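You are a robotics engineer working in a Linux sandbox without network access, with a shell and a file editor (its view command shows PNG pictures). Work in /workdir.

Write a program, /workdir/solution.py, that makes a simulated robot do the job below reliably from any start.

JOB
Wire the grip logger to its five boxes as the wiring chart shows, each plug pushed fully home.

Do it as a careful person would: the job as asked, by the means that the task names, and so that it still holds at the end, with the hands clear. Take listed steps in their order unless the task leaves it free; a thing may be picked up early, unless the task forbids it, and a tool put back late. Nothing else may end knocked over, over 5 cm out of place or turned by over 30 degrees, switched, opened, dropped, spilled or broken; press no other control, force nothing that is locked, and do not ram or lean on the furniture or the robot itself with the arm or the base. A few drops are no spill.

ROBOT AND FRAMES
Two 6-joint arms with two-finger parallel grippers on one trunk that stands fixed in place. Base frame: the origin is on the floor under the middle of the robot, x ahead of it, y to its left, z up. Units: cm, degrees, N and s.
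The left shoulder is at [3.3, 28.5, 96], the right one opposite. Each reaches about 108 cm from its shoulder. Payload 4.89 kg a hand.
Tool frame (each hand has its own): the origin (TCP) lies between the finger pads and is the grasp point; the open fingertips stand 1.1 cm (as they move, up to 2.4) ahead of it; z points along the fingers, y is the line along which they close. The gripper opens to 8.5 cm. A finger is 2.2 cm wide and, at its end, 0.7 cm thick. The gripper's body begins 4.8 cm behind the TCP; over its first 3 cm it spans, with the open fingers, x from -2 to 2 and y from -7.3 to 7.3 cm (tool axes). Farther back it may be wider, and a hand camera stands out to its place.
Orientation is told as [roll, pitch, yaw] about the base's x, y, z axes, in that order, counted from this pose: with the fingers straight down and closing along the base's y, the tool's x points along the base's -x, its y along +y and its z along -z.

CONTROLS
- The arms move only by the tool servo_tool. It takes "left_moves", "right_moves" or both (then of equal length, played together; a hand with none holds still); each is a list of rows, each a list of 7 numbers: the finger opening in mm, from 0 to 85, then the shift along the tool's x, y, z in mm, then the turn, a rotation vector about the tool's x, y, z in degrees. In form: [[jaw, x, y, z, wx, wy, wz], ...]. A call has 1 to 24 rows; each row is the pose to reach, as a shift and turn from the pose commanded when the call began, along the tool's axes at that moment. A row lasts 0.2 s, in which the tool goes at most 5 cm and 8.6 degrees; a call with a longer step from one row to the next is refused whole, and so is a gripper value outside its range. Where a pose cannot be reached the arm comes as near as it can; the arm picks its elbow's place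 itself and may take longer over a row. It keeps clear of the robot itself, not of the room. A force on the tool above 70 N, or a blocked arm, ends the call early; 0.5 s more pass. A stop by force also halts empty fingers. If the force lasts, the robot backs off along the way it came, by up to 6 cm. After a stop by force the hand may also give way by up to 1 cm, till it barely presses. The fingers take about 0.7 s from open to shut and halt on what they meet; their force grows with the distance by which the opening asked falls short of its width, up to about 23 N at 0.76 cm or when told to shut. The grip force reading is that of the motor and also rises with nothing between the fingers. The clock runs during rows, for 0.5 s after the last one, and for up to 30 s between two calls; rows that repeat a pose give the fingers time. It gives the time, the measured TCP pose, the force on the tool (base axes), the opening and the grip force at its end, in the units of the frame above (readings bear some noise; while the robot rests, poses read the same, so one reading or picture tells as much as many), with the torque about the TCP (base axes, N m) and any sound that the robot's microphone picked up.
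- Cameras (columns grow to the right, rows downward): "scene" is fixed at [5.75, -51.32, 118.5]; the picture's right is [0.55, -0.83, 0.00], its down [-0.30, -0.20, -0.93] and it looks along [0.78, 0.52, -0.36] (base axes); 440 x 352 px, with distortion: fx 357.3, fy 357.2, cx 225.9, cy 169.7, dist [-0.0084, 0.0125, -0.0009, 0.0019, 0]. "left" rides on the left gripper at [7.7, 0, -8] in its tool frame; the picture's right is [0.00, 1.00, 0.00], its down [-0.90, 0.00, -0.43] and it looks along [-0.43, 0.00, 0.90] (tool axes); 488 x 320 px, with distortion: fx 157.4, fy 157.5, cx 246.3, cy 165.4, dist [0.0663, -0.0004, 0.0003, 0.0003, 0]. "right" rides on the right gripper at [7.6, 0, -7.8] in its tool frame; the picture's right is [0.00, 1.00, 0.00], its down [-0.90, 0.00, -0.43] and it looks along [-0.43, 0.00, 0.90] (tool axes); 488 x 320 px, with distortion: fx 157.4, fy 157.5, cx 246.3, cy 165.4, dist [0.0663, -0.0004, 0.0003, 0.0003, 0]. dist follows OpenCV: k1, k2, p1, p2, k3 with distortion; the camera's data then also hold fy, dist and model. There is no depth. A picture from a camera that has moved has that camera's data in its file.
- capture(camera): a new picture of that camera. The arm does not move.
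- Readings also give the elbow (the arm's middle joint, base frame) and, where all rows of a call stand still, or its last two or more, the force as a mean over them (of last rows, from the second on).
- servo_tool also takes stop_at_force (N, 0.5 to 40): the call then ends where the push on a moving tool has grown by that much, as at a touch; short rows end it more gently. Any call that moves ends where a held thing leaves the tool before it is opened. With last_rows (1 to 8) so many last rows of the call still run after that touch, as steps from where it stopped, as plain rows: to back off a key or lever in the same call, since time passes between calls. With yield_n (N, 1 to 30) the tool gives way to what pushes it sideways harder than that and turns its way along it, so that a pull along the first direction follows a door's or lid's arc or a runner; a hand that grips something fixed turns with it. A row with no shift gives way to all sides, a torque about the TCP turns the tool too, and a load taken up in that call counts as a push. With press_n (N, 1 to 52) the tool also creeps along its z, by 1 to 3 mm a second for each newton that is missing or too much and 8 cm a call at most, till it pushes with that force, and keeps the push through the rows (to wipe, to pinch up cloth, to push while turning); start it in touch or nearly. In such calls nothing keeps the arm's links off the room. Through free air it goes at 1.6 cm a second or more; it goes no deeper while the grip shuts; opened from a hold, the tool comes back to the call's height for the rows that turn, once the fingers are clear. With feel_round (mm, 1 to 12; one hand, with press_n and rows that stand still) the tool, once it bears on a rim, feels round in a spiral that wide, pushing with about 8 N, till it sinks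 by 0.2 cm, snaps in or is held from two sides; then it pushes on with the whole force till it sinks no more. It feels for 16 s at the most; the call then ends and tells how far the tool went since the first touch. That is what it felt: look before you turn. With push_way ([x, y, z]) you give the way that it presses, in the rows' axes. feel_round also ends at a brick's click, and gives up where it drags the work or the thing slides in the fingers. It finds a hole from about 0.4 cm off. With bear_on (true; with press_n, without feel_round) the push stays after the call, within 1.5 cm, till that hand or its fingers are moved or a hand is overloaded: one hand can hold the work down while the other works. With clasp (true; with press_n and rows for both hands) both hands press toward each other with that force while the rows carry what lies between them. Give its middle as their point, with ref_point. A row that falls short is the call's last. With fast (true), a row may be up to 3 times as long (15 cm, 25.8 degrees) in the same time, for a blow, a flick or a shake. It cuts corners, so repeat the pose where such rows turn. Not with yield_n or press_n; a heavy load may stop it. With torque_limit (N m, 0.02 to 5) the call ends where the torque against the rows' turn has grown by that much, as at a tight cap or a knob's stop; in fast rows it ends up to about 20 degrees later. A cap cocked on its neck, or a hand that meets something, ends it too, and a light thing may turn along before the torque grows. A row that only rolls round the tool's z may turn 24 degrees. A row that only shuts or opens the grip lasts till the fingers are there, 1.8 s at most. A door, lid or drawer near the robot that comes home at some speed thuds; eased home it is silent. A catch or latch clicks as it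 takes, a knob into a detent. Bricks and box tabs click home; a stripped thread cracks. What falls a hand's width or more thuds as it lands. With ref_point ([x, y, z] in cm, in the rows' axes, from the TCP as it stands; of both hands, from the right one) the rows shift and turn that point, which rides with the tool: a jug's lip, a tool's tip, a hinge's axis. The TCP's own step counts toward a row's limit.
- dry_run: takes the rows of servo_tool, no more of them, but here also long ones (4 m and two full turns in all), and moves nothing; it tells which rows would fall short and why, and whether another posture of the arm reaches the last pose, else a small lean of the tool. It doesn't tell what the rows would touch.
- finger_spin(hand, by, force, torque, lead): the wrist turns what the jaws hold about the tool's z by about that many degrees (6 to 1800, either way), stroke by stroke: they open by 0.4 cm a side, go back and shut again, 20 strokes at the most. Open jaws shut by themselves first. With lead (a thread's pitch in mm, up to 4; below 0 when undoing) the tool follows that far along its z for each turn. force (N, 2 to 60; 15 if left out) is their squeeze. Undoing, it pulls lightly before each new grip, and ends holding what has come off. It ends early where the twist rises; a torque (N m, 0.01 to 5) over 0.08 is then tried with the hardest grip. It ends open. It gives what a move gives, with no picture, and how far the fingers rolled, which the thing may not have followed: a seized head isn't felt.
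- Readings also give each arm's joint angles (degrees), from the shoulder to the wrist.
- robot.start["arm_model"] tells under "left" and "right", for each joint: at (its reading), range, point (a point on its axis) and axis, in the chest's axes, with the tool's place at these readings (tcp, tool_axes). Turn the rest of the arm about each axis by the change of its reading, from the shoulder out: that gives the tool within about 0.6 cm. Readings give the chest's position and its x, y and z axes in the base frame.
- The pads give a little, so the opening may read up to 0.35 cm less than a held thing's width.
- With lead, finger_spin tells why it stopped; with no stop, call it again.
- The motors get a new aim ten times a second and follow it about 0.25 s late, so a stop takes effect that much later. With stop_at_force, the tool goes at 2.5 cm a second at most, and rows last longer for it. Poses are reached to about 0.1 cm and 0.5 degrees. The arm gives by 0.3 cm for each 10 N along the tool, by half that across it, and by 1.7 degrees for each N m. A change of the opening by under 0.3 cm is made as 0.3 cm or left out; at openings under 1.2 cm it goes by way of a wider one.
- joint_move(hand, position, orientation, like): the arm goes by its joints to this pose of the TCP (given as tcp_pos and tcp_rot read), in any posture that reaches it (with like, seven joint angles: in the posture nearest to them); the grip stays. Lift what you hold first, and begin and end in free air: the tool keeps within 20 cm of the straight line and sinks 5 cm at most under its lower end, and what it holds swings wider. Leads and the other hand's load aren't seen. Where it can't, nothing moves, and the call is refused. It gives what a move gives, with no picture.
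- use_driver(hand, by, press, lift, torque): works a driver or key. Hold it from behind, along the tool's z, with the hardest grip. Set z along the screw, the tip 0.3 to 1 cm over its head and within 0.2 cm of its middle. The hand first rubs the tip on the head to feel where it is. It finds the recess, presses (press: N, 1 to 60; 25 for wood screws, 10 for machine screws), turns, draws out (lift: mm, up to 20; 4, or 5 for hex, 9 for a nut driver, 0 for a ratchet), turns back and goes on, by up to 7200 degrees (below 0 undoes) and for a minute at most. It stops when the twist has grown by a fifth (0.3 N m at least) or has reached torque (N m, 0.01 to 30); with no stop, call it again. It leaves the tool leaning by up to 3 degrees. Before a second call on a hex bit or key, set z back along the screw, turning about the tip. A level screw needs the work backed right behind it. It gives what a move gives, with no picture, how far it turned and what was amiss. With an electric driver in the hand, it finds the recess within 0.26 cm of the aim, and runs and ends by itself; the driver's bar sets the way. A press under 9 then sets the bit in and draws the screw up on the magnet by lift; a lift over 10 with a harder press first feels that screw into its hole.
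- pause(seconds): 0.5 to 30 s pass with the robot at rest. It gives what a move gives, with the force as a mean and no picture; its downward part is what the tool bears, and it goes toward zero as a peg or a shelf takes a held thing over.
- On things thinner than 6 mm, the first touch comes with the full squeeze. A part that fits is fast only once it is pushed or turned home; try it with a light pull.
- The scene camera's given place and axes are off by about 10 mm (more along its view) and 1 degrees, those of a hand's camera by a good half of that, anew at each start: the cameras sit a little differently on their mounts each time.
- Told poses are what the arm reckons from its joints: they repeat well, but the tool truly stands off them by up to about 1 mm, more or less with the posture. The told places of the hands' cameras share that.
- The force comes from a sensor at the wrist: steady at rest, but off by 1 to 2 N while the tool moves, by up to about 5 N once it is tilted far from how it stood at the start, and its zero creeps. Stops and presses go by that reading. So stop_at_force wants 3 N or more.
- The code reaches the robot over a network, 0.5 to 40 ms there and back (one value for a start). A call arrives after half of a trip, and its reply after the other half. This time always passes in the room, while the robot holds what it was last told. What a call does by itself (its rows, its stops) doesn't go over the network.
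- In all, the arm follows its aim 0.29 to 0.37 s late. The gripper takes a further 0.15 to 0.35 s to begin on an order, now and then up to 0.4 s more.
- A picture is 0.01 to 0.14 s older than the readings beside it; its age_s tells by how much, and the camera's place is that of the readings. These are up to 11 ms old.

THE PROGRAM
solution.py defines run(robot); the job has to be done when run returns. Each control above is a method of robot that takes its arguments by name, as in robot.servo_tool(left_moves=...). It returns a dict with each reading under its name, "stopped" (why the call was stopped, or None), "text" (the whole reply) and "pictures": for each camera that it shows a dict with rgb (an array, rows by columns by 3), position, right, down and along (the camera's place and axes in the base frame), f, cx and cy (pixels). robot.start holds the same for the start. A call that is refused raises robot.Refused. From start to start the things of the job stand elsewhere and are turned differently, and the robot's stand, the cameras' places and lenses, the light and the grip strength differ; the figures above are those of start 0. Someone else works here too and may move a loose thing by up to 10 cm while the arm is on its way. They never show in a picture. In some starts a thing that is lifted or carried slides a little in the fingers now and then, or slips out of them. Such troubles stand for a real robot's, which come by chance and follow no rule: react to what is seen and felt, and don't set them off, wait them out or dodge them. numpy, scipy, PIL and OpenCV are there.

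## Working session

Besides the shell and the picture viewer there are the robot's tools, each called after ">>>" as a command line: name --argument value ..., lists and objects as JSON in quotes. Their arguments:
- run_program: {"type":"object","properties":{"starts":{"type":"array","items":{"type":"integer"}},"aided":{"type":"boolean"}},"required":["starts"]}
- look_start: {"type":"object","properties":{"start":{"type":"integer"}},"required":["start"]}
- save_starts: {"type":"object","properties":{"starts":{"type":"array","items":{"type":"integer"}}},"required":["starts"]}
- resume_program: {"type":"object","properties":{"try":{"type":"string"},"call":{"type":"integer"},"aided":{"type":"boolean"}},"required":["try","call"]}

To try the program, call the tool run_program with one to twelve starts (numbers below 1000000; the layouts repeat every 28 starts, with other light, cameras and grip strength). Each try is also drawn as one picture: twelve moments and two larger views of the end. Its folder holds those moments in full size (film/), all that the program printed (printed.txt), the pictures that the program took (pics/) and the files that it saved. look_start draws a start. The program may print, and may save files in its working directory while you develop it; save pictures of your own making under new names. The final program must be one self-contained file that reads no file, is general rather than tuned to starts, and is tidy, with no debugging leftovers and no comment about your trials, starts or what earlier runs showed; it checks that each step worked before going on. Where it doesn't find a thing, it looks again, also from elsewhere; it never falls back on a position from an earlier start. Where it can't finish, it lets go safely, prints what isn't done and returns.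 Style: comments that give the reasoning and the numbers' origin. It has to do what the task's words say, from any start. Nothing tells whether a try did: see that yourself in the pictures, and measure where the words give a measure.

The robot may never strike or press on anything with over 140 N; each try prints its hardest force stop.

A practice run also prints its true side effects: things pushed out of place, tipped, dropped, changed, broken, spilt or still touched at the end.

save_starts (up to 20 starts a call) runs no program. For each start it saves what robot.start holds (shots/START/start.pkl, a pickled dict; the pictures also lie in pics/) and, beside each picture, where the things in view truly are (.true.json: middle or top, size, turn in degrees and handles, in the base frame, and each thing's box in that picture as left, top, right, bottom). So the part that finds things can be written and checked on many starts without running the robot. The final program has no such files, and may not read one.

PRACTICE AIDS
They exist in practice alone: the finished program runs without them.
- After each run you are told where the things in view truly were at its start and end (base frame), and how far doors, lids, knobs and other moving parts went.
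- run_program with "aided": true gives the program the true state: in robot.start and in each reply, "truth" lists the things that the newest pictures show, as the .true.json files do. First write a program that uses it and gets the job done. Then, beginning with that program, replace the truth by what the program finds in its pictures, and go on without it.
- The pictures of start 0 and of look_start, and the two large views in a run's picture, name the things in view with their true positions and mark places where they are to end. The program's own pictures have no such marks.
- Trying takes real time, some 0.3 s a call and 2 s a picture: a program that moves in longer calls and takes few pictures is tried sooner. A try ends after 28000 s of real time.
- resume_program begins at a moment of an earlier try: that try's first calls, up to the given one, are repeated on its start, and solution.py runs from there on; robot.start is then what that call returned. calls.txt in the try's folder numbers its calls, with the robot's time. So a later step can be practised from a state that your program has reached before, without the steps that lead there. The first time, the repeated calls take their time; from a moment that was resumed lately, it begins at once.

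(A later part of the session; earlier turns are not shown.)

```bash
cd /workdir && cat src/40_arms.py src/50_grasps.py
```

```text
# ------------------------------------------------------------------ the arms

# From robot.start["arm_model"]: the foot of the left arm's first axis, the hand's offset from the
# plane of the arm, the link between the wrist's joints, and the TCP's distance from the last one.
SHOULDER = np.array([6.0, 42.0, 96.0])
ARM_OFFSET, WRIST_LINK, HAND_LENGTH = 13.3, 10.0, 24.2
SPAN_LIMIT = 80.0     # upper arm and forearm measure 81.7, and shouldn't be stretched straight
SPIN_LIMIT = 173.5    # the last joint stops at 175
CAMERA_AT = np.array([7.65, 0.0, -7.9])
ROW_STEP, ROW_TURN = 4.5, 8.2    # a little under what servo_tool allows in a row
ROWS_PER_CALL = 21    # keeps the turn of a call under 180 degrees


@dataclass(frozen=True)
class Pose:
    """A pose of the tool, counted from fingers that point straight down."""
    place: np.ndarray
    yaw: float            # from the camera towards the fingers; not wrapped, as the wrist's turns count
    tilt: float = 0.0     # how far the fingers lean that way
    roll: float = 0.0     # how far they lean to the left of it

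    @property
    def angles(self):
        return np.array([self.yaw, self.tilt, self.roll])

    @property
    def axes(self):
        c, s = math.cos(math.radians(self.roll)), math.sin(math.radians(self.roll))
        return frame(self.yaw, self.tilt) @ np.array([[-1.0, 0.0, 0.0], [0.0, c, s], [0.0, s, -c]])

    def moved(self, shift):
        return replace(self, place=self.place + shift)

    def at_height(self, z):
        return self.moved(UP * (z - self.place[2]))


def camera_pose(eye, yaw, tilt):
    """The pose that puts the hand's camera at a place."""
    pose = Pose(np.array(eye, float), yaw, tilt)
    return pose.moved(-pose.axes @ CAMERA_AT)


def side_of(hand):
    return 1.0 if hand == "left" else -1.0


def posture(hand, pose):
    """The angle of the last joint, not wrapped, and the span from the shoulder to the wrist."""
    axes = pose.axes
    wrist = pose.place - HAND_LENGTH * axes[:, 2] - SHOULDER * (1.0, side_of(hand), 1.0)
    aside = math.asin(min(ARM_OFFSET / math.hypot(*wrist[:2]), 1.0))
    plane = math.degrees(math.atan2(wrist[1], wrist[0]) + side_of(hand) * aside)
    link = np.cross(axes[:, 2], heading(plane + 90.0))
    link /= np.linalg.norm(link)
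    end = wrist - WRIST_LINK * link
    spin = math.degrees(math.atan2(-link @ axes[:, 1], -link @ axes[:, 0]))
    rough = pose.yaw - plane
    return rough + wrap(spin - rough), math.hypot(end @ heading(plane), end[2])


def within_spin(hand, pose):
    """The pose, turned back as far as the last joint needs it."""
    for _ in range(2):
        spin = posture(hand, pose)[0]
        pose = replace(pose, yaw=pose.yaw - spin + np.clip(spin, -SPIN_LIMIT, SPIN_LIMIT))
    return pose


def unwound(hand, pose):
    """The same pose, with its yaw counted the way that the last joint can turn."""
    return replace(pose, yaw=pose.yaw - 360.0 * round(posture(hand, pose)[0] / 360.0))


def in_reach(hand, *poses):
    return all(abs(spin) < SPIN_LIMIT + 0.3 and span < SPAN_LIMIT
               for spin, span in (posture(hand, pose) for pose in poses))


@functools.cache
def gripper_points(opening):
    """Points along the edges of the gripper and its camera, in the tool's axes."""
    tip, half = fingertip(opening), opening / 2
    finger = [(1.1, 0.0, tip), (1.1, half + 0.7, tip), (1.3, half + 1.8, 0.0), (1.7, half + 3.4, -2.0),
              (2.0, 6.8, -4.8), (2.0, 7.3, -7.8)]
    middle = [(1.1, half, tip), (1.7, half, -2.0), (2.0, 0.0, -4.8), (4.0, 0.0, -6.5)]
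    camera = [(4.0, 2.1, -9.0), (9.6, 2.1, -7.1), (9.6, 0.0, -7.1), (11.0, 0.0, -10.0), (11.0, 2.1, -10.0)]
    bracket = [(-3.0, 2.0, -7.5), (-6.5, 2.0, -7.5), (-6.5, 0.0, -7.5)]
    mirrored = [[(-x, y, z) for x, y, z in edge] for edge in (finger, middle)]
    points = np.vstack([np.linspace(a, b, 5) for edge in [finger, middle, camera, bracket] + mirrored
                        for a, b in zip(edge, edge[1:])])
    return np.vstack([points, points * (1.0, -1.0, 1.0)])


class Rig:
    """Moves the hands through poses of the base frame, and takes pictures."""

    def __init__(self, robot):
        self.robot = robot
        self.reading = robot.start
        self.jaws = {hand: min(self.width(hand), 8.5) for hand in HANDS}
        self.mounts = {hand: np.zeros(6) for hand in HANDS}

    def width(self, hand):
        return self.reading[hand + "_width"]

    def force(self, hand):
        return np.array(self.reading[hand + "_contact_force"], float)

    def tool(self, hand):
        """The TCP and the tool's axes as they read."""
        turn = Rotation.from_euler("xyz", self.reading[hand + "_tcp_rot"], degrees=True)
        return np.array(self.reading[hand + "_tcp_pos"], float), turn.as_matrix() * (-1.0, 1.0, -1.0)

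    def pose(self, hand):
        roll, pitch, yaw = self.reading[hand + "_tcp_rot"]
        return unwound(hand, Pose(self.tool(hand)[0], yaw, -pitch, roll))

    def look(self, hand):
        picture = self.robot.capture(camera=hand)["pictures"][hand]
        return View(hand, picture, *self.tool(hand), self.width(hand), self.mounts[hand])

    def servo(self, rows, **options):
        """rows: for each hand, shifts (cm) and turns in its tool's axes. True if nothing stopped them."""
        moves = {hand + "_moves": [[10.0 * self.jaws[hand], *map(float, 10.0 * shift), *map(float, turn)]
                                   for shift, turn in rows[hand]] for hand in rows}
        try:
            self.reading = self.robot.servo_tool(**moves, **options)
        except self.robot.Refused:
            note("REFUSED")  #D
            return False
        return not self.reading["stopped"]

    @staticmethod
    def between(hand, path, step):
        """Poses, one row apart, along straight lines from the path's first pose through the others."""
        poses = [path[0]]
        for goal in path[1:]:
            start = poses[-1]
            shift, turn = goal.place - start.place, goal.angles - start.angles
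            # The joint's limit may hold the yaw back on the way, so the rows keep some room for it.
            count = max(math.ceil(np.linalg.norm(shift) / step),
                        math.ceil((np.linalg.norm(turn) + 0.4 * abs(turn[2]) + 1.0) / ROW_TURN))
            poses += [within_spin(hand, Pose(start.place + k * shift, *(start.angles + k * turn)))
                      for k in np.arange(1, count + 1) / count]
        return poses[1:]

    def follow(self, paths, step=ROW_STEP, **options):
        """Move hands together, each through its poses. True if they arrived."""
        steps = {hand: self.between(hand, [self.pose(hand), *path], step) for hand, path in paths.items()}
        count = max(map(len, steps.values()))
        steps = {hand: poses + poses[-1:] * (count - len(poses)) for hand, poses in steps.items()}
        for first in range(0, count, ROWS_PER_CALL):
            rows = {}
            for hand, poses in steps.items():
                tcp, axes = self.tool(hand)
                if first and not self.is_at(hand, poses[first - 1], 1.0):
                    return False
                # A further call repeats the last pose, in case the hand hasn't quite got there.
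                rows[hand] = [((pose.place - tcp) @ axes,
                               Rotation.from_matrix(axes.T @ pose.axes).as_rotvec(degrees=True))
                              for pose in poses[max(first - 1, 0):first + ROWS_PER_CALL]]
            if not self.servo(rows, **options):
                return False
        return all(self.is_at(hand, poses[-1], 0.6) for hand, poses in steps.items())

    def move(self, hand, *path, **options):
        return self.follow({hand: path}, **options)

    def is_at(self, hand, pose, slack):
        return np.linalg.norm(self.tool(hand)[0] - pose.place) < slack

    def nudge(self, hand, shift, count=1, **options):
        """Shift the hand's aim in so many rows. Unlike move, this adds to a push that is under way."""
        local = shift @ self.tool(hand)[1]
        return self.servo({hand: [(local * k / count, np.zeros(3)) for k in range(1, count + 1)]}, **options)

    def set_jaws(self, hand, opening):
        """Open or shut the fingers where they stand, and tell their width then."""
        self.jaws[hand] = opening
        self.nudge(hand, np.zeros(3), 3)
        return self.width(hand)

# ------------------------------------------------------------------ planning a grasp

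TRAVEL_Z = BENCH_Z + 14.0     # of the TCP: the fingertips then clear the highest housing by 1.8 cm
CARRY_Z = BENCH_Z + 9.5       # before the row: clear of seated plugs, yet little cord is lifted
SHIFT_Z = BENCH_Z + 6.0       # over the open bench; the less cord is lifted, the flatter it lies again
DRAW = 2.5            # how far a plug is drawn forwards as it is laid down, to take up its cord's slack
SETBACK = 1.9         # from a body's front to the pads' middle; the gripper's links reach 1.6 ahead
PAD_HALF = 1.1
STANDOFF = 0.8        # between a pin and the plate while the plug comes down before its socket
SIDE_ROOM = 0.55      # between each open finger and the body
# A slight lean keeps the gripper's links off the housing; more of it lengthens the arm's reach.
TILTS = (6.0, 0.0, 12.0, 18.0, 24.0, -8.0)


@dataclass(eq=False)
class Grasp:
    hand: str
    plug: Plug
    along: float          # the pads' middle, ahead of the body's
    backwards: bool       # the camera is over the pin, which serves only to lay the plug elsewhere
    pose: Pose
    offset: np.ndarray    # from the TCP to the body's middle, in the plug's axes
    cost: float
    lean: float           # the hand's tilt while the plug is level
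    askew: float          # by how much the closing pads have to turn the plug
    back_out: float = 0.0     # how far the plug is first drawn back, from under a cord

    @property
    def on_body(self):
        return on_body(self.plug, self.along)

    @property
    def gauge(self):
        """The width of the body as it has to be held."""
        return PLUGS[self.plug.lead].width

    @property
    def opening(self):
        return self.gauge + 2 * SIDE_ROOM + PAD_HALF * math.tan(math.radians(self.askew))

    def carrying(self, plug, near_yaw=0.0):
        """The pose, within half a turn of a yaw, that brings the held plug to where the given level one is."""
        yaw = near_yaw + wrap(plug.yaw + 180.0 * self.backwards - near_yaw)
        return Pose(plug.centre - plug.axes @ self.offset, yaw, self.lean)

    def drawn_from(self, pose):
        """Where the plug is carried to, so as to be drawn from there to rest at that pose."""
        return pose.moved(-DRAW * heading(pose.yaw + 180.0 * self.backwards))

    def can_rest(self, pose, row):
        poses = pose, self.drawn_from(pose)
        return (in_reach(self.hand, pose.at_height(TRAVEL_Z), *poses)
                and all(has_room(p, self.opening, row) for p in poses))

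    def before(self, socket, row):
        return self.carrying(seated_plug(socket, row, socket.shape.pin + STANDOFF))

    def serves(self, socket, row):
        """Whether this grasp can put the plug into the socket."""
        return (self.along == pushing_grip(socket.shape) and not self.backwards and not self.plug.on_side
                and self.lean >= 0.0 and in_reach(self.hand, self.before(socket, row).at_height(CARRY_Z),
                                                  self.carrying(seated_plug(socket, row, -1.0))))

    def turns_outward(self, socket):
        """Whether the wrist turns the plug towards the socket the way that the cord likes."""
        return socket.side * self.pose.yaw > -90.0


def pushing_grip(shape):
    return shape.length / 2 - SETBACK


def on_body(plug, along):
    return abs(along) < plug.shape.length / 2 + PAD_HALF


def outward_yaw(yaw, socket):
    """A plug's yaw, counted so that turning it to 0 swings the pin away from the lead's other socket.

    Turned that way, the cord ends as a plain bow. The other way puts a loop or a twist into it.
    """
    return 90.0 * socket.side + wrap(yaw - 90.0 * socket.side)


def has_room(pose, opening, row, margin=0.3):
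    """Whether the gripper stays off housings and seated plugs. It comes and goes straight from above."""
    points = np.vstack([gripper_points(opening), gripper_points(0.5)])
    return row.clearance(pose.place + points @ pose.axes.T).min() > margin


def grasps_of(plug, row, along, tip_height=0.25):
    """All ways to pinch the plug from above at that place, with the fingertips at least so far off the bench."""
    grip = plug.centre + plug.axes[:, 0] * along
    lowest = max(BENCH_Z + tip_height, (grip[2] - plug.shape.height / 2 + 0.25) * on_body(plug, along))
    for hand, backwards, lean in itertools.product(HANDS, (False, True), TILTS):
        wanted = Pose(grip, plug.yaw + 180.0 * backwards, lean + plug.pitch * (-1.0 if backwards else 1.0))
        tilt = math.radians(wanted.tilt)
        back = (grip[2] - lowest - PAD_HALF * abs(math.sin(tilt))) / math.cos(tilt) - fingertip(plug.shape.width)
        wanted = unwound(hand, wanted.moved(back * wanted.axes[:, 2]))
        offset = (plug.centre - wanted.place) @ plug.axes
        # Where the wrist can't turn far enough, either way, the closing pads turn the plug the last degrees.
        for yaw in (wanted.yaw, wanted.yaw - math.copysign(360.0, wanted.yaw)):
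            pose = within_spin(hand, replace(wanted, yaw=yaw))
            askew = abs(pose.yaw - yaw)
            cost = 0.5 * TILTS.index(lean) + 0.3 * askew - 0.05 * side_of(hand) * (plug.centre[1] - row.middle[1])
            grasp = Grasp(hand, plug, along, backwards, pose, offset, cost, lean, askew)
            if askew < 16.0 and in_reach(hand, pose, pose.at_height(TRAVEL_Z)) and has_room(pose, grasp.opening, row):
                yield grasp


def seated_grasps(socket, row, along):
    """All ways to take a seated plug from behind, with the fingertips 0.45 cm under its middle."""
    grasps = grasps_of(seated_plug(socket, row), row, along, SOCKET_Z - BENCH_Z - 0.45)
    return [grasp for grasp in grasps if not grasp.backwards and grasp.lean >= 0.0]


class Planner:
    """Finds how to take a plug for a socket, among the cords that the latest plans show."""

    def __init__(self, row, plans, plug, socket, partner):
        self.row, self.plans, self.plug, self.socket, self.partner = row, plans, plug, socket, partner

    def clutter(self, points):
        clutter = np.full(points.shape[:-1], np.nan)
        for plan in self.plans:
            newer = plan.clutter(points, self.plug)
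            clutter = np.where(np.isnan(newer), clutter, newer)
        return np.nan_to_num(clutter, nan=0.1)

    def grips(self):
        """Places along the plug, each with a fingertip height and costs for the cords at the fingers and ahead."""
        plug, shape = self.plug, self.plug.shape
        half, side = shape.length / 2, shape.width / 2
        area = rectangle((-6.0, 5.5), (-2.45, 2.5))
        x, y = area[:, 0], np.abs(area[:, 1])
        clutter = self.clutter(plug.centre + area @ frame(plug.yaw).T) * PLAN_STEP ** 2
        grips = [(pushing_grip(shape), 0.0), (0.5, 1.0), (half, 2.0), (-half - 0.3, 3.0), (-half - 1.5, 4.0)]
        for along, cost in grips + [(half + 1.4, 3.0)] * (shape is JACK):
            pads = np.abs(x - along) < PAD_HALF + 0.15
            beside = [clutter[pads & (y > 0.45) & (y < side + 0.7) & (way * area[:, 1] > 0)].sum() for way in (1, -1)]
            under = clutter[pads & (y < side + 1.5)].sum()
            # A cord on both sides or on top crosses the plug. Between the fingers it would be caught,
            # and ahead of them it would be carried off.
            before = (x > along + PAD_HALF) & (x < half + shape.pin) & (y < side + 0.6)
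            top = (np.abs(x) < half) & (y < side - 0.2)
            caught = min(beside) + clutter[top & (np.abs(x - along) < PAD_HALF + 0.3)].sum()
            ahead = min(clutter[before & (way * area[:, 1] > 0.7)].sum() for way in (1, -1)) + clutter[top & before].sum()
            # One on the bench can be left under the fingertips, if the thing to be taken stands higher.
            if on_body(plug, along):
                yield along, 0.55 if under > 0.08 else 0.25, cost + 45.0 * caught + 2.0 * under, 25.0 * ahead
            else:
                yield along, 0.12, cost + 45.0 * caught + 8.0 * under, 25.0 * ahead

    def spots(self):
        """Free places to lay the plug, best first, each with its outward yaw."""
        plug, socket, row = self.plug, self.socket, self.row
        now = outward_yaw(plug.yaw, socket)
        places = [plug.centre + DRAW * heading(plug.yaw)] + [plug.centre + row.axes @ (-depth - row.depth(plug.centre), aside, 0.0)
                                                              for depth in (9.5, 12.0, 14.5, 17.0, 19.5) for aside in range(-24, 25, 3)]
        yaws = [now] + [socket.side * yaw for yaw in (0.0, 45.0, 90.0, 115.0, 140.0)]
        options = [(place, yaw) for place in places for yaw in yaws if -21.0 < row.depth(place) < -9.0]
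        area = rectangle((-3.5, plug.shape.length / 2 + plug.shape.pin), (-2.6, 2.7))[::7]
        clutter = self.clutter(np.array([place + area @ frame(yaw).T for place, yaw in options])).mean(1)
        costs = []
        for (place, yaw), mess in zip(options, clutter):
            shift = place - plug.centre
            # A plug that is moved backwards, or towards its partner, may end up on its own cord.
            cost = 100.0 * mess + 0.1 * np.linalg.norm(shift) + 0.3 * max(DRAW - shift @ heading(yaw), 0.0)
            cost += abs(yaw - now) / 60.0 + 0.05 * np.linalg.norm(socket.place - place)
            # Where it was laid before, it hasn't stayed or couldn't be taken.
            cost += sum(max(8.0 - np.linalg.norm((place - old)[:2]), 0.0) for old in socket.spots)
            if self.partner is not None:
                span = np.linalg.norm(place - self.partner)
                cost += 0.2 * max(16.0 - span, 0.0) + 1.0 * max(span - 33.0, 0.0)
            costs.append(cost)
        return [(lying_plug(plug.lead, options[i][0], options[i][1]), options[i][1]) for i in np.argsort(costs)]

    @functools.cache
    def can_be_taken(self, spot):
        """Whether a plug laid here serves the socket, even if its cord swings it back a good way."""
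        swung = replace(spot, yaw=spot.yaw + 25.0 * self.socket.side)
        return all(any(grasp.serves(self.socket, self.row) and grasp.turns_outward(self.socket) and grasp.askew < 8.0
                       for grasp in grasps_of(plug, self.row, pushing_grip(plug.shape))) for plug in (spot, swung))

    def resting_pose(self, grasp, hand_yaw, spots):
        """The pose in which a hand that now has this yaw lays the plug on the best spot that it can."""
        now = outward_yaw(hand_yaw + 180.0 * grasp.backwards, self.socket)
        for spot, yaw in spots[:150]:
            pose = grasp.carrying(lying_plug(spot.lead, spot.centre, spot.yaw, grasp.plug.on_side), hand_yaw + yaw - now)
            if grasp.can_rest(pose, self.row) and self.can_be_taken(spot):
                return pose
        return None

    def grasp(self, failed):
        """The best grasp. One that doesn't serve the socket can at least lay the plug where another will."""
        plug, socket, row = self.plug, self.socket, self.row
        options, spots = [], None
        # Once laying it elsewhere hasn't helped, a twist in the cord or a doubtful grip is the lesser evil.
        detour = 7.0 + 5.0 * len(socket.spots) ** 2
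        for along, tip_height, cost, ahead in self.grips():
            # What spoilt a grasp here is likely to spoil one whose pads cover much the same place.
            cost += 12.0 * sum(ramp(abs(f.along - along), 2 * PAD_HALF, 0.0) for f in failed
                               if np.linalg.norm(f.plug.centre - plug.centre) < 1.5)
            note_grip(along, cost, tip_height, ahead)  #D
            for grasp in grasps_of(plug, row, along, tip_height):
                back_out = plug.shape.length / 2 + plug.shape.pin - along + 0.5
                if ahead > 3.0 and has_room(grasp.pose.moved(-back_out * heading(plug.yaw)), grasp.opening, row):
                    grasp.back_out = back_out
                way = 10.0 * (not grasp.turns_outward(socket)) if grasp.serves(socket, row) else detour
                options.append((cost + grasp.cost + way + ahead * (0.25 if grasp.back_out else 1.0), grasp))
        for _, grasp in sorted(options, key=lambda option: option[0]):
            if grasp.serves(socket, row):
                return grasp
            spots = spots or self.spots()
            if self.resting_pose(grasp, grasp.pose.yaw, spots):
                return grasp
        return None
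```

```bash
cd /workdir && export OMP_NUM_THREADS=1 OPENBLAS_NUM_THREADS=1; cat dev/st.sh dev/so.sh; (timeout 500 python3 dev/mock.py 3 0.2 | tail -8; cp /tmp/mock/dev.txt runs/mock/; bash dev/st.sh mock | tail -40)
```

```text
python3 /workdir/dev/story.py "$@" | grep -v "^  gaps" | grep -vE "AGAIN [A-Z ]+: P-?0\.[0-3][0-9]?/[23][0-9]$" | sed -E 's/ P[-0-9.]+\/2[0-9] -[2-9]N P[-0-9.]+\/2[0-9] P(-?0\.[0-2][0-9]?)\/2[0-9] OK/ ok/; s/STOP: it sank and bears aga //g; s/STOP: the force on the tool/Fstop/g; s/STOP: the held thing left t/left/g' | cut -c1-230
# only the unusual lines
bash /workdir/dev/st.sh "$@" | grep -vE "^[0-9]+ c[0-9]+ [a-z]\([-0-9,]+\) [-0-9]+ [A-Z ]+: (<[^>]*> )?v[0-9]+ [LR] [-0-9]+ (t-?[0-9]+ )?a-?[0-9.]+ B?D?O?(/[0-9]+)? ?(\{[^}]*\} )?w[01]\.[0-9]+\([^)]*\) (b\([^)]*\) ok|lay\([^)]*\))$"
All ten plugs are home.
clock 2162.299999999971 calls 1970 views 474
1259 c1138 g(86,-6) 6.0 DRAW: v286 R 0 a-3.0 {24 13 5 22 16} w0.0
1269 c1150 g(80,-6) 0 NET: <n3 m0.80 p6 l0.0> v297 R 0 t12 a-0.6 D {24 13 5 22 16} w1.5 b P0.23/24 -4N P0.23/24 FELL BLOCKED v301 lay(68,-18,140)
1310 c1186 r(86,-6) 6.0 DRAW:
1311 c1188 g(67,-18) 140 NET: <n3 m0.98 p6 l0.0> v306 R 140 t12 a-0.6 D w0.0
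1331 c1204 g(67,-18) 140 NET: v311 R 140 a-0.6 D {12 7 4 10 4} w1.5 b ok
1368 c1236 y(80,3) 0 CH B: <n3 m0.85 p-12 l0.0> v317 L 0 t-6 a-3.0 {24 15 5 12 4 3} w1.5
1386 c1252 y(80,3) 0 CH B: <n3 m0.81 p-12 l0.0> LOOPED
1390 c1258 y(80,3) 10.0 DRAW: v322 R -65 a-3.0 {24 15 5 17 16 3} w0.0
1406 c1270 y(68,-10) -65 RIGHT F: v328 R -65 a-0.4 D w0.0
1423 c1286 y(80,3) 0 CH B: v333 L 0 t18 a1.5 {24 15 5 17 16 3} w1.5 lay(78,3,0)
1445 c1305 y(77,3) 0 CH B: v339 L 0 a-0.4 D w1.5 b P0.7/0 0N BLOCKED v343
1470 c1331 y(86,3) 0 AGAIN CH B: P-0.75/0 LOST
1481 c1343 y(77,3) 10.0 DRAW: v345 R -65 a-3.0 w0.0
1498 c1355 y(68,-10) -65 RIGHT F: <n3 m0.94 p-12 l0.0> v350 R -65 t-6 a2.9 {12 8 4 7 4 3} w1.5
1514 c1371 y(68,-10) 10.0 DRAW: v353 R -65 a-3.0 {12 8 4 7 4 3} w0.0
1527 c1383 y(80,3) 0 CH B: <n3 m0.81 p-12 l0.0> v358 L 0 t-6 a-0.4 D {24 15 5 17 16 3} w0.0
1545 c1399 y(68,-10) -65 RIGHT F: v363 R -65 a-3.0 {12 8 8 7 4 15} w1.5
1566 c1415 y(80,3) 0 CH B: <n3 m0.75 p-12 l0.0> v368 L 0 t-6 a-0.4 D {36 22 7 22 16 3} w1.5 b ok
1604 c1450 y(68,-10) -65 RIGHT F: v374 R -65 a-0.4 D {12 8 8 13 16 15} w1.5 b ok
1641 c1481 b(86,34) 0 AGAIN SUPPLY: P0.42/33
1723 c1551 y(86,-16) 0 AGAIN RIGHT F: P-0.75/0
  SHORTS 0.42 0.12 0.12 0.12 0.12 0.12 0.12 - 0.12 0.12
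1769 c1589 b(86,34) 0 OUT SUPPLY: w1.3 lay(73,34,45)
1790 c1603 b(86,34) 6.0 DRAW: v374 L 45 a-3.0 {8 8 13 16 15} w0.0
1805 c1615 y(80,-16) 0 RIGHT F: v399 R 0 a-0.4 D w1.5 b P0.0/24 -4N BLOCKED v403
1832 c1643 y(86,-16) 0 AGAIN RIGHT F: P-0.75/0 LOST
1843 c1655 y(80,-16) 0 RIGHT F: v407 R 0 a2.9 {12 8 4 7 4 3} w1.5
1857 c1671 y(80,-16) 0 RIGHT F: <n3 m0.85 p6 l0.0> v412 R 0 t12 a-3.0 {12 8 8 7 4 15} w0.0
1871 c1687 y(80,-16) 10.0 DRAW: v415 R 0 a-3.0 {12 8 8 7 4 15} w0.0
1881 c1699 y(80,-16) 0 RIGHT F: v420 R 0 a-0.4 D {12 8 8 13 16 15} w1.5 LOST
1897 c1716 y(80,-16) 0 RIGHT F: LOOPED
1900 c1722 y(80,-16) 10.0 DRAW: v425 R 0 a-3.0 {24 15 10 17 16 15} w0.0
1911 c1734 y(80,-16) 0 RIGHT F: <n3 m0.75 p6 l0.0> v431 R 0 t12 a1.5 {24 15 10 17 16 15} w1.5 lay(78,-22,-45)
1931 c1753 y(77,-22) -45 RIGHT F: v437 R -45 a-0.4 D w1.5 b ok
1969 c1786 b(74,35) 45 SUPPLY: v443 L 45 a-0.6 D w0.0
1984 c1802 b(74,35) 45 SUPPLY: <n3 m0.93 p-12 l0.0> LOOPED
1988 c1808 b(74,35) 10.0 DRAW: v448 L 45 a-3.0 {12 7 4 10 4} w0.0
2000 c1820 b(74,35) 45 SUPPLY: <n3 m0.93 p6 l0.0> v454 L 45 t12 a1.3 {12 7 4 10 4} w1.3 lay(76,37,45)
2019 c1839 b(76,37) 45 SUPPLY: v460 L 45 a-0.6 D w1.3 b ok
  SHORTS 0.12 0.12 0.12 0.12 0.12 0.12 0.12 0.12 0.12 0.12
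```

>>> run_program --starts '[87,93,108,121,84,110,111,67]' --aided true

```text
start 87: the program ran to its end; ended at 1423 s after 849 calls; force stops 0; side effects: none; picture: runs/021_start87/film.png
truly, at the start (base frame, cm): black lead middle [79.2, 12.7, 74.7]; black plug middle [71.4, 4.6, 74.6], turned 84.0 degrees; black plug middle [72.4, 15.9, 74.7], turned 86.0 degrees; red lead middle [82.6, 35.4, 74.3]; red plug middle [74.0, 32.7, 74.7], turned 88.0 degrees; red plug middle [74.4, 44.1, 74.7], turned 88.0 degrees; yellow lead middle [84.5, 2.3, 76.2]; yellow plug middle [81.6, -4.5, 74.7], turned 103.0 degrees; yellow plug middle [79.0, 6.6, 74.8], turned 103.0 degrees; white lead middle [75.4, -28.8, 74.2]; white plug middle [69.9, -36.9, 74.5], turned 111.0 degrees; white plug middle [65.9, -26.3, 74.5], turned 111.0 degrees; green lead middle [79.9, -15.8, 74.3]; green plug middle [71.2, -19.9, 74.6], turned 61.0 degrees; green plug middle [76.7, -10.0, 74.6], turned 61.0 degrees
truly, at the end (base frame, cm): black lead middle [77.7, 16.2, 77.6]; black plug middle [85.1, 34.4, 77.6], turned -87.0 degrees; black plug middle [85.0, 11.7, 77.6], turned -87.0 degrees; red lead middle [75.8, 14.2, 75.6]; red plug middle [85.9, 7.4, 77.6], turned -90.0 degrees; red plug middle [85.9, 22.4, 77.6], turned -89.0 degrees; yellow lead middle [78.4, -3.5, 77.0]; yellow plug middle [85.9, -15.5, 77.6], turned -90.0 degrees; yellow plug middle [85.9, 2.9, 77.6], turned -90.0 degrees; white lead middle [76.9, -13.7, 75.4]; white plug middle [85.0, -25.5, 77.6], turned -90.0 degrees; white plug middle [85.0, -1.4, 77.6], turned -90.0 degrees; green lead middle [78.7, -20.5, 76.0]; green plug middle [85.2, -35.5, 77.6], turned -90.0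 degrees; green plug middle [85.3, -5.8, 77.6], turned -90.0 degrees
All ten plugs are home.

start 93: the program ran to its end; ended at 5143 s after 2587 calls; force stops 0; side effects: none; picture: runs/021_start93/film.png
truly, at the start (base frame, cm): black lead middle [81.6, 17.9, 74.2]; black plug middle [73.9, 12.6, 74.6], turned 73.0 degrees; black plug middle [77.3, 23.5, 74.6], turned 73.0 degrees; red lead middle [77.7, 36.6, 74.8]; red plug middle [76.3, 30.1, 74.7], turned 95.0 degrees; red plug middle [75.2, 42.6, 74.7], turned -153.0 degrees; yellow lead middle [83.2, 0.7, 74.4]; yellow plug middle [78.4, -3.9, 74.7], turned 85.0 degrees; yellow plug middle [79.3, 7.5, 74.7], turned 85.0 degrees; white lead middle [82.8, -31.8, 74.7]; white plug middle [82.5, -37.1, 74.6], turned 121.0 degrees; white plug middle [76.7, -27.3, 74.5], turned 121.0 degrees; green lead middle [80.1, -15.2, 74.2]; green plug middle [73.7, -22.5, 74.6], turned 103.0 degrees; green plug middle [71.1, -11.4, 74.6], turned 103.0 degrees
truly, at the end (base frame, cm): black lead middle [78.6, 22.7, 75.6]; black plug middle [85.1, 11.7, 77.6], turned -87.0 degrees; black plug middle [85.1, 34.4, 77.6], turned -87.0 degrees; red lead middle [79.1, 16.3, 79.0]; red plug middle [85.9, 7.3, 77.6], turned -89.0 degrees; red plug middle [85.9, 22.5, 77.6], turned -88.0 degrees; yellow lead middle [77.5, -6.3, 77.2]; yellow plug middle [85.9, -15.5, 77.6], turned -90.0 degrees; yellow plug middle [85.9, 2.9, 77.6], turned -90.0 degrees; white lead middle [68.7, -24.3, 75.3]; white plug middle [71.4, -27.3, 74.5], turned 175.0 degrees; white plug middle [67.4, -18.2, 74.7], turned 20.0 degrees; green lead middle [79.6, -17.8, 75.9]; green plug middle [85.2, -35.5, 77.6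], turned -90.0 degrees; green plug middle [85.2, -5.8, 77.6], turned -90.0 degrees
Not done: white lead in VIDEO, white lead in CAMERA

start 108: the program ran to its end; ended at 912 s after 549 calls; force stops 0; side effects: none; picture: runs/021_start108/film.png
truly, at the start (base frame, cm): black lead middle [76.8, 12.1, 74.4]; black plug middle [67.9, 4.3, 74.6], turned 62.0 degrees; black plug middle [72.4, 18.0, 74.9], turned 41.0 degrees; red lead middle [89.0, 44.8, 74.3]; red plug middle [79.5, 39.1, 74.7], turned 90.0 degrees; red plug middle [79.4, 50.5, 74.7], turned 90.0 degrees; yellow lead middle [85.6, -4.0, 78.4]; yellow plug middle [78.5, -4.0, 74.7], turned 76.0 degrees; yellow plug middle [81.2, 7.0, 74.7], turned 76.0 degrees; white lead middle [81.7, -40.4, 74.2]; white plug middle [73.8, -46.2, 74.5], turned 91.0 degrees; white plug middle [73.6, -34.8, 74.5], turned 91.0 degrees; green lead middle [77.3, -15.1, 74.2]; green plug middle [68.5, -19.3, 74.6], turned 79.0 degrees; green plug middle [70.6, -8.1, 74.6], turned 79.0 degrees
truly, at the end (base frame, cm): black lead middle [79.0, 24.4, 75.9]; black plug middle [85.1, 11.8, 77.6], turned -89.0 degrees; black plug middle [85.1, 34.4, 77.6], turned -88.0 degrees; red lead middle [80.2, 18.9, 75.5]; red plug middle [85.9, 7.4, 77.6], turned -89.0 degrees; red plug middle [85.9, 22.5, 77.6], turned -90.0 degrees; yellow lead middle [81.0, -6.8, 78.1]; yellow plug middle [85.9, -15.5, 77.6], turned -90.0 degrees; yellow plug middle [85.9, 3.0, 77.6], turned 85.0 degrees; white lead middle [76.4, -13.2, 75.5]; white plug middle [85.0, -25.5, 77.6], turned -92.0 degrees; white plug middle [85.0, -1.4, 77.6], turned -90.0 degrees; green lead middle [77.1, -20.7, 75.2]; green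 plug middle [85.3, -35.5, 77.6], turned -90.0 degrees; green plug middle [85.2, -5.8, 77.6], turned -89.0 degrees
All ten plugs are home.

start 121: the program ran to its end; ended at 1055 s after 641 calls; force stops 0; side effects: none; picture: runs/021_start121/film.png
truly, at the start (base frame, cm): black lead middle [81.6, 17.9, 74.2]; black plug middle [73.9, 12.6, 74.6], turned 73.0 degrees; black plug middle [77.3, 23.5, 74.6], turned 73.0 degrees; red lead middle [77.7, 36.6, 74.8]; red plug middle [76.3, 30.1, 74.7], turned 95.0 degrees; red plug middle [75.2, 42.6, 74.7], turned -153.0 degrees; yellow lead middle [83.2, 0.7, 74.4]; yellow plug middle [78.4, -3.9, 74.7], turned 85.0 degrees; yellow plug middle [79.3, 7.5, 74.7], turned 85.0 degrees; white lead middle [82.8, -31.8, 74.7]; white plug middle [82.5, -37.1, 74.6], turned 121.0 degrees; white plug middle [76.7, -27.3, 74.5], turned 121.0 degrees; green lead middle [80.1, -15.2, 74.2]; green plug middle [73.7, -22.5, 74.6], turned 103.0 degrees; green plug middle [71.1, -11.4, 74.6], turned 103.0 degrees
truly, at the end (base frame, cm): black lead middle [77.1, 23.2, 75.8]; black plug middle [85.1, 11.7, 77.6], turned -88.0 degrees; black plug middle [85.1, 34.5, 77.6], turned -90.0 degrees; red lead middle [78.5, 19.6, 76.0]; red plug middle [85.9, 7.4, 77.6], turned -90.0 degrees; red plug middle [85.9, 22.5, 77.6], turned 87.0 degrees; yellow lead middle [77.1, -6.7, 75.6]; yellow plug middle [85.9, -15.5, 77.6], turned -90.0 degrees; yellow plug middle [85.9, 3.0, 77.6], turned -90.0 degrees; white lead middle [80.6, -17.1, 77.3]; white plug middle [85.0, -25.5, 77.6], turned -90.0 degrees; white plug middle [85.0, -1.4, 77.6], turned -90.0 degrees; green lead middle [77.8, -20.5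, 75.6]; green plug middle [85.2, -35.5, 77.6], turned -90.0 degrees; green plug middle [85.3, -5.8, 77.6], turned -90.0 degrees
All ten plugs are home.

start 84: the program ran to its end; ended at 820 s after 518 calls; force stops 0; side effects: none; picture: runs/021_start84/film.png
truly, at the start (base frame, cm): black lead middle [76.2, 17.5, 74.2]; black plug middle [67.5, 12.8, 74.6], turned 83.0 degrees; black plug middle [68.9, 24.2, 74.6], turned 83.0 degrees; red lead middle [86.4, 30.6, 77.6]; red plug middle [77.2, 25.2, 74.7], turned 84.0 degrees; red plug middle [78.3, 36.5, 74.7], turned 84.0 degrees; yellow lead middle [79.4, -1.2, 74.3]; yellow plug middle [71.3, -8.5, 74.7], turned 101.0 degrees; yellow plug middle [69.2, 2.7, 74.7], turned 101.0 degrees; white lead middle [82.8, -38.5, 74.2]; white plug middle [81.0, -46.6, 74.5], turned 97.0 degrees; white plug middle [79.1, -33.9, 74.5], turned 84.0 degrees; green lead middle [79.3, -15.4, 74.2]; green plug middle [76.0, -24.5, 74.6], turned 124.0 degrees; green plug middle [69.6, -15.1, 74.6], turned 124.0 degrees
truly, at the end (base frame, cm): black lead middle [76.5, 18.5, 75.3]; black plug middle [85.1, 6.8, 77.6], turned -90.0 degrees; black plug middle [85.1, 29.5, 77.6], turned -90.0 degrees; red lead middle [80.9, 7.5, 77.5]; red plug middle [85.9, 2.3, 77.6], turned -89.0 degrees; red plug middle [85.9, 17.5, 77.6], turned -90.0 degrees; yellow lead middle [76.2, -11.4, 75.3]; yellow plug middle [85.9, -20.5, 77.6], turned -90.0 degrees; yellow plug middle [85.9, -2.0, 77.6], turned -90.0 degrees; white lead middle [75.9, -18.6, 75.4]; white plug middle [85.0, -30.6, 77.6], turned -90.0 degrees; white plug middle [85.0, -6.4, 77.6], turned -90.0 degrees; green lead middle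 [78.8, -25.0, 76.0]; green plug middle [85.2, -40.6, 77.6], turned -90.0 degrees; green plug middle [85.2, -10.8, 77.6], turned -91.0 degrees
All ten plugs are home.

start 110: the program ran to its end; ended at 932 s after 556 calls; force stops 0; side effects: none; picture: runs/021_start110/film.png
truly, at the start (base frame, cm): black lead middle [77.8, -7.8, 74.2]; black plug middle [69.3, -12.9, 74.6], turned 85.0 degrees; black plug middle [70.2, -1.5, 74.6], turned 85.0 degrees; red lead middle [83.1, 18.5, 74.3]; red plug middle [76.3, 11.9, 74.7], turned 97.0 degrees; red plug middle [75.0, 23.3, 74.7], turned 97.0 degrees; yellow lead middle [85.4, -8.3, 78.0]; yellow plug middle [80.1, -18.9, 74.7], turned 106.0 degrees; yellow plug middle [77.0, -7.9, 74.7], turned 106.0 degrees; white lead middle [78.9, -51.0, 74.2]; white plug middle [70.3, -55.9, 74.5], turned 84.0 degrees; white plug middle [71.4, -44.5, 74.5], turned 84.0 degrees; green lead middle [78.4, -28.4, 74.2]; green plug middle [74.0, -37.0, 74.6], turned 117.0 degrees; green plug middle [68.9, -26.8, 74.6], turned 117.0 degrees
truly, at the end (base frame, cm): black lead middle [77.0, 6.2, 75.5]; black plug middle [85.0, -3.3, 77.6], turned -88.0 degrees; black plug middle [85.1, 19.5, 77.6], turned -90.0 degrees; red lead middle [75.5, 0.0, 75.7]; red plug middle [85.9, -7.6, 77.6], turned -91.0 degrees; red plug middle [85.9, 7.5, 77.6], turned -90.0 degrees; yellow lead middle [79.9, -19.8, 78.4]; yellow plug middle [85.9, -30.5, 77.6], turned -90.0 degrees; yellow plug middle [85.9, -12.0, 77.6], turned -90.0 degrees; white lead middle [75.8, -28.8, 75.4]; white plug middle [85.0, -40.6, 77.6], turned -90.0 degrees; white plug middle [85.0, -16.5, 77.6], turned -87.0 degrees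; green lead middle [77.0, -35.7, 75.3]; green plug middle [85.2, -50.5, 77.6], turned -90.0 degrees; green plug middle [85.2, -20.8, 77.6], turned -90.0 degrees
All ten plugs are home.

start 111: the program ran to its end; ended at 851 s after 529 calls; force stops 0; side effects: none; picture: runs/021_start111/film.png
truly, at the start (base frame, cm): black lead middle [79.6, 18.8, 74.2]; black plug middle [70.7, 14.4, 74.6], turned 81.0 degrees; black plug middle [72.4, 25.7, 74.6], turned 81.0 degrees; red lead middle [86.7, 43.0, 74.3]; red plug middle [81.0, 33.5, 74.7], turned 118.0 degrees; red plug middle [75.5, 43.5, 74.7], turned 119.0 degrees; yellow lead middle [84.8, 2.4, 77.7]; yellow plug middle [79.6, -8.2, 74.7], turned 114.0 degrees; yellow plug middle [74.8, 2.0, 74.7], turned 115.0 degrees; white lead middle [75.3, -37.4, 74.2]; white plug middle [70.5, -46.0, 74.5], turned 115.0 degrees; white plug middle [65.6, -35.7, 74.5], turned 115.0 degrees; green lead middle [79.8, -7.5, 74.2]; green plug middle [73.3, -14.7, 74.6], turned 102.0 degrees; green plug middle [70.8, -3.6, 74.6], turned 103.0 degrees
truly, at the end (base frame, cm): black lead middle [76.8, 18.0, 75.3]; black plug middle [85.1, 6.8, 77.6], turned -90.0 degrees; black plug middle [85.1, 29.5, 77.6], turned -90.0 degrees; red lead middle [75.4, 9.8, 75.5]; red plug middle [85.9, 2.3, 77.6], turned -90.0 degrees; red plug middle [85.9, 17.5, 77.6], turned -90.0 degrees; yellow lead middle [77.9, -10.2, 79.6]; yellow plug middle [85.9, -20.5, 77.6], turned -90.0 degrees; yellow plug middle [85.9, -2.0, 77.6], turned -90.0 degrees; white lead middle [76.4, -18.3, 75.5]; white plug middle [85.0, -30.5, 77.6], turned -90.0 degrees; white plug middle [85.0, -6.4, 77.6], turned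 -90.0 degrees; green lead middle [76.3, -25.4, 75.3]; green plug middle [85.2, -40.5, 77.6], turned -90.0 degrees; green plug middle [85.2, -10.8, 77.6], turned -91.0 degrees
All ten plugs are home.

start 67: the program ran to its end; ended at 1089 s after 700 calls; force stops 0; side effects: none; picture: runs/021_start67/film.png
truly, at the start (base frame, cm): black lead middle [75.7, 9.2, 74.2]; black plug middle [66.0, 7.1, 74.6], turned 67.0 degrees; black plug middle [70.4, 17.7, 74.6], turned 67.0 degrees; red lead middle [84.6, 29.7, 74.3]; red plug middle [80.4, 28.7, 74.7], turned 88.0 degrees; red plug middle [80.8, 40.1, 74.7], turned 88.0 degrees; yellow lead middle [82.3, -5.3, 74.3]; yellow plug middle [74.9, -12.7, 74.7], turned 90.0 degrees; yellow plug middle [74.9, -1.3, 74.7], turned 90.0 degrees; white lead middle [78.7, -39.2, 74.2]; white plug middle [70.3, -44.4, 74.5], turned 86.0 degrees; white plug middle [71.0, -33.0, 74.5], turned 86.0 degrees; green lead middle [81.7, -21.6, 74.2]; green plug middle [77.4, -28.7, 74.6], turned 87.0 degrees; green plug middle [78.0, -17.4, 74.6], turned 87.0 degrees
truly, at the end (base frame, cm): black lead middle [78.5, 18.2, 75.7]; black plug middle [85.1, 6.8, 77.6], turned -90.0 degrees; black plug middle [85.1, 29.5, 77.6], turned -90.0 degrees; red lead middle [76.1, 9.2, 75.4]; red plug middle [85.9, 2.3, 77.6], turned -89.0 degrees; red plug middle [85.9, 17.5, 77.6], turned -90.0 degrees; yellow lead middle [76.9, -11.2, 75.4]; yellow plug middle [85.9, -20.5, 77.6], turned -90.0 degrees; yellow plug middle [85.9, -2.0, 77.6], turned -90.0 degrees; white lead middle [76.2, -18.5, 75.6]; white plug middle [85.0, -30.5, 77.6], turned -90.0 degrees; white plug middle [85.0, -6.5, 77.6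], turned -88.0 degrees; green lead middle [76.6, -25.5, 75.5]; green plug middle [85.2, -40.5, 77.6], turned -91.0 degrees; green plug middle [85.2, -10.8, 77.6], turned -90.0 degrees
All ten plugs are home.
```

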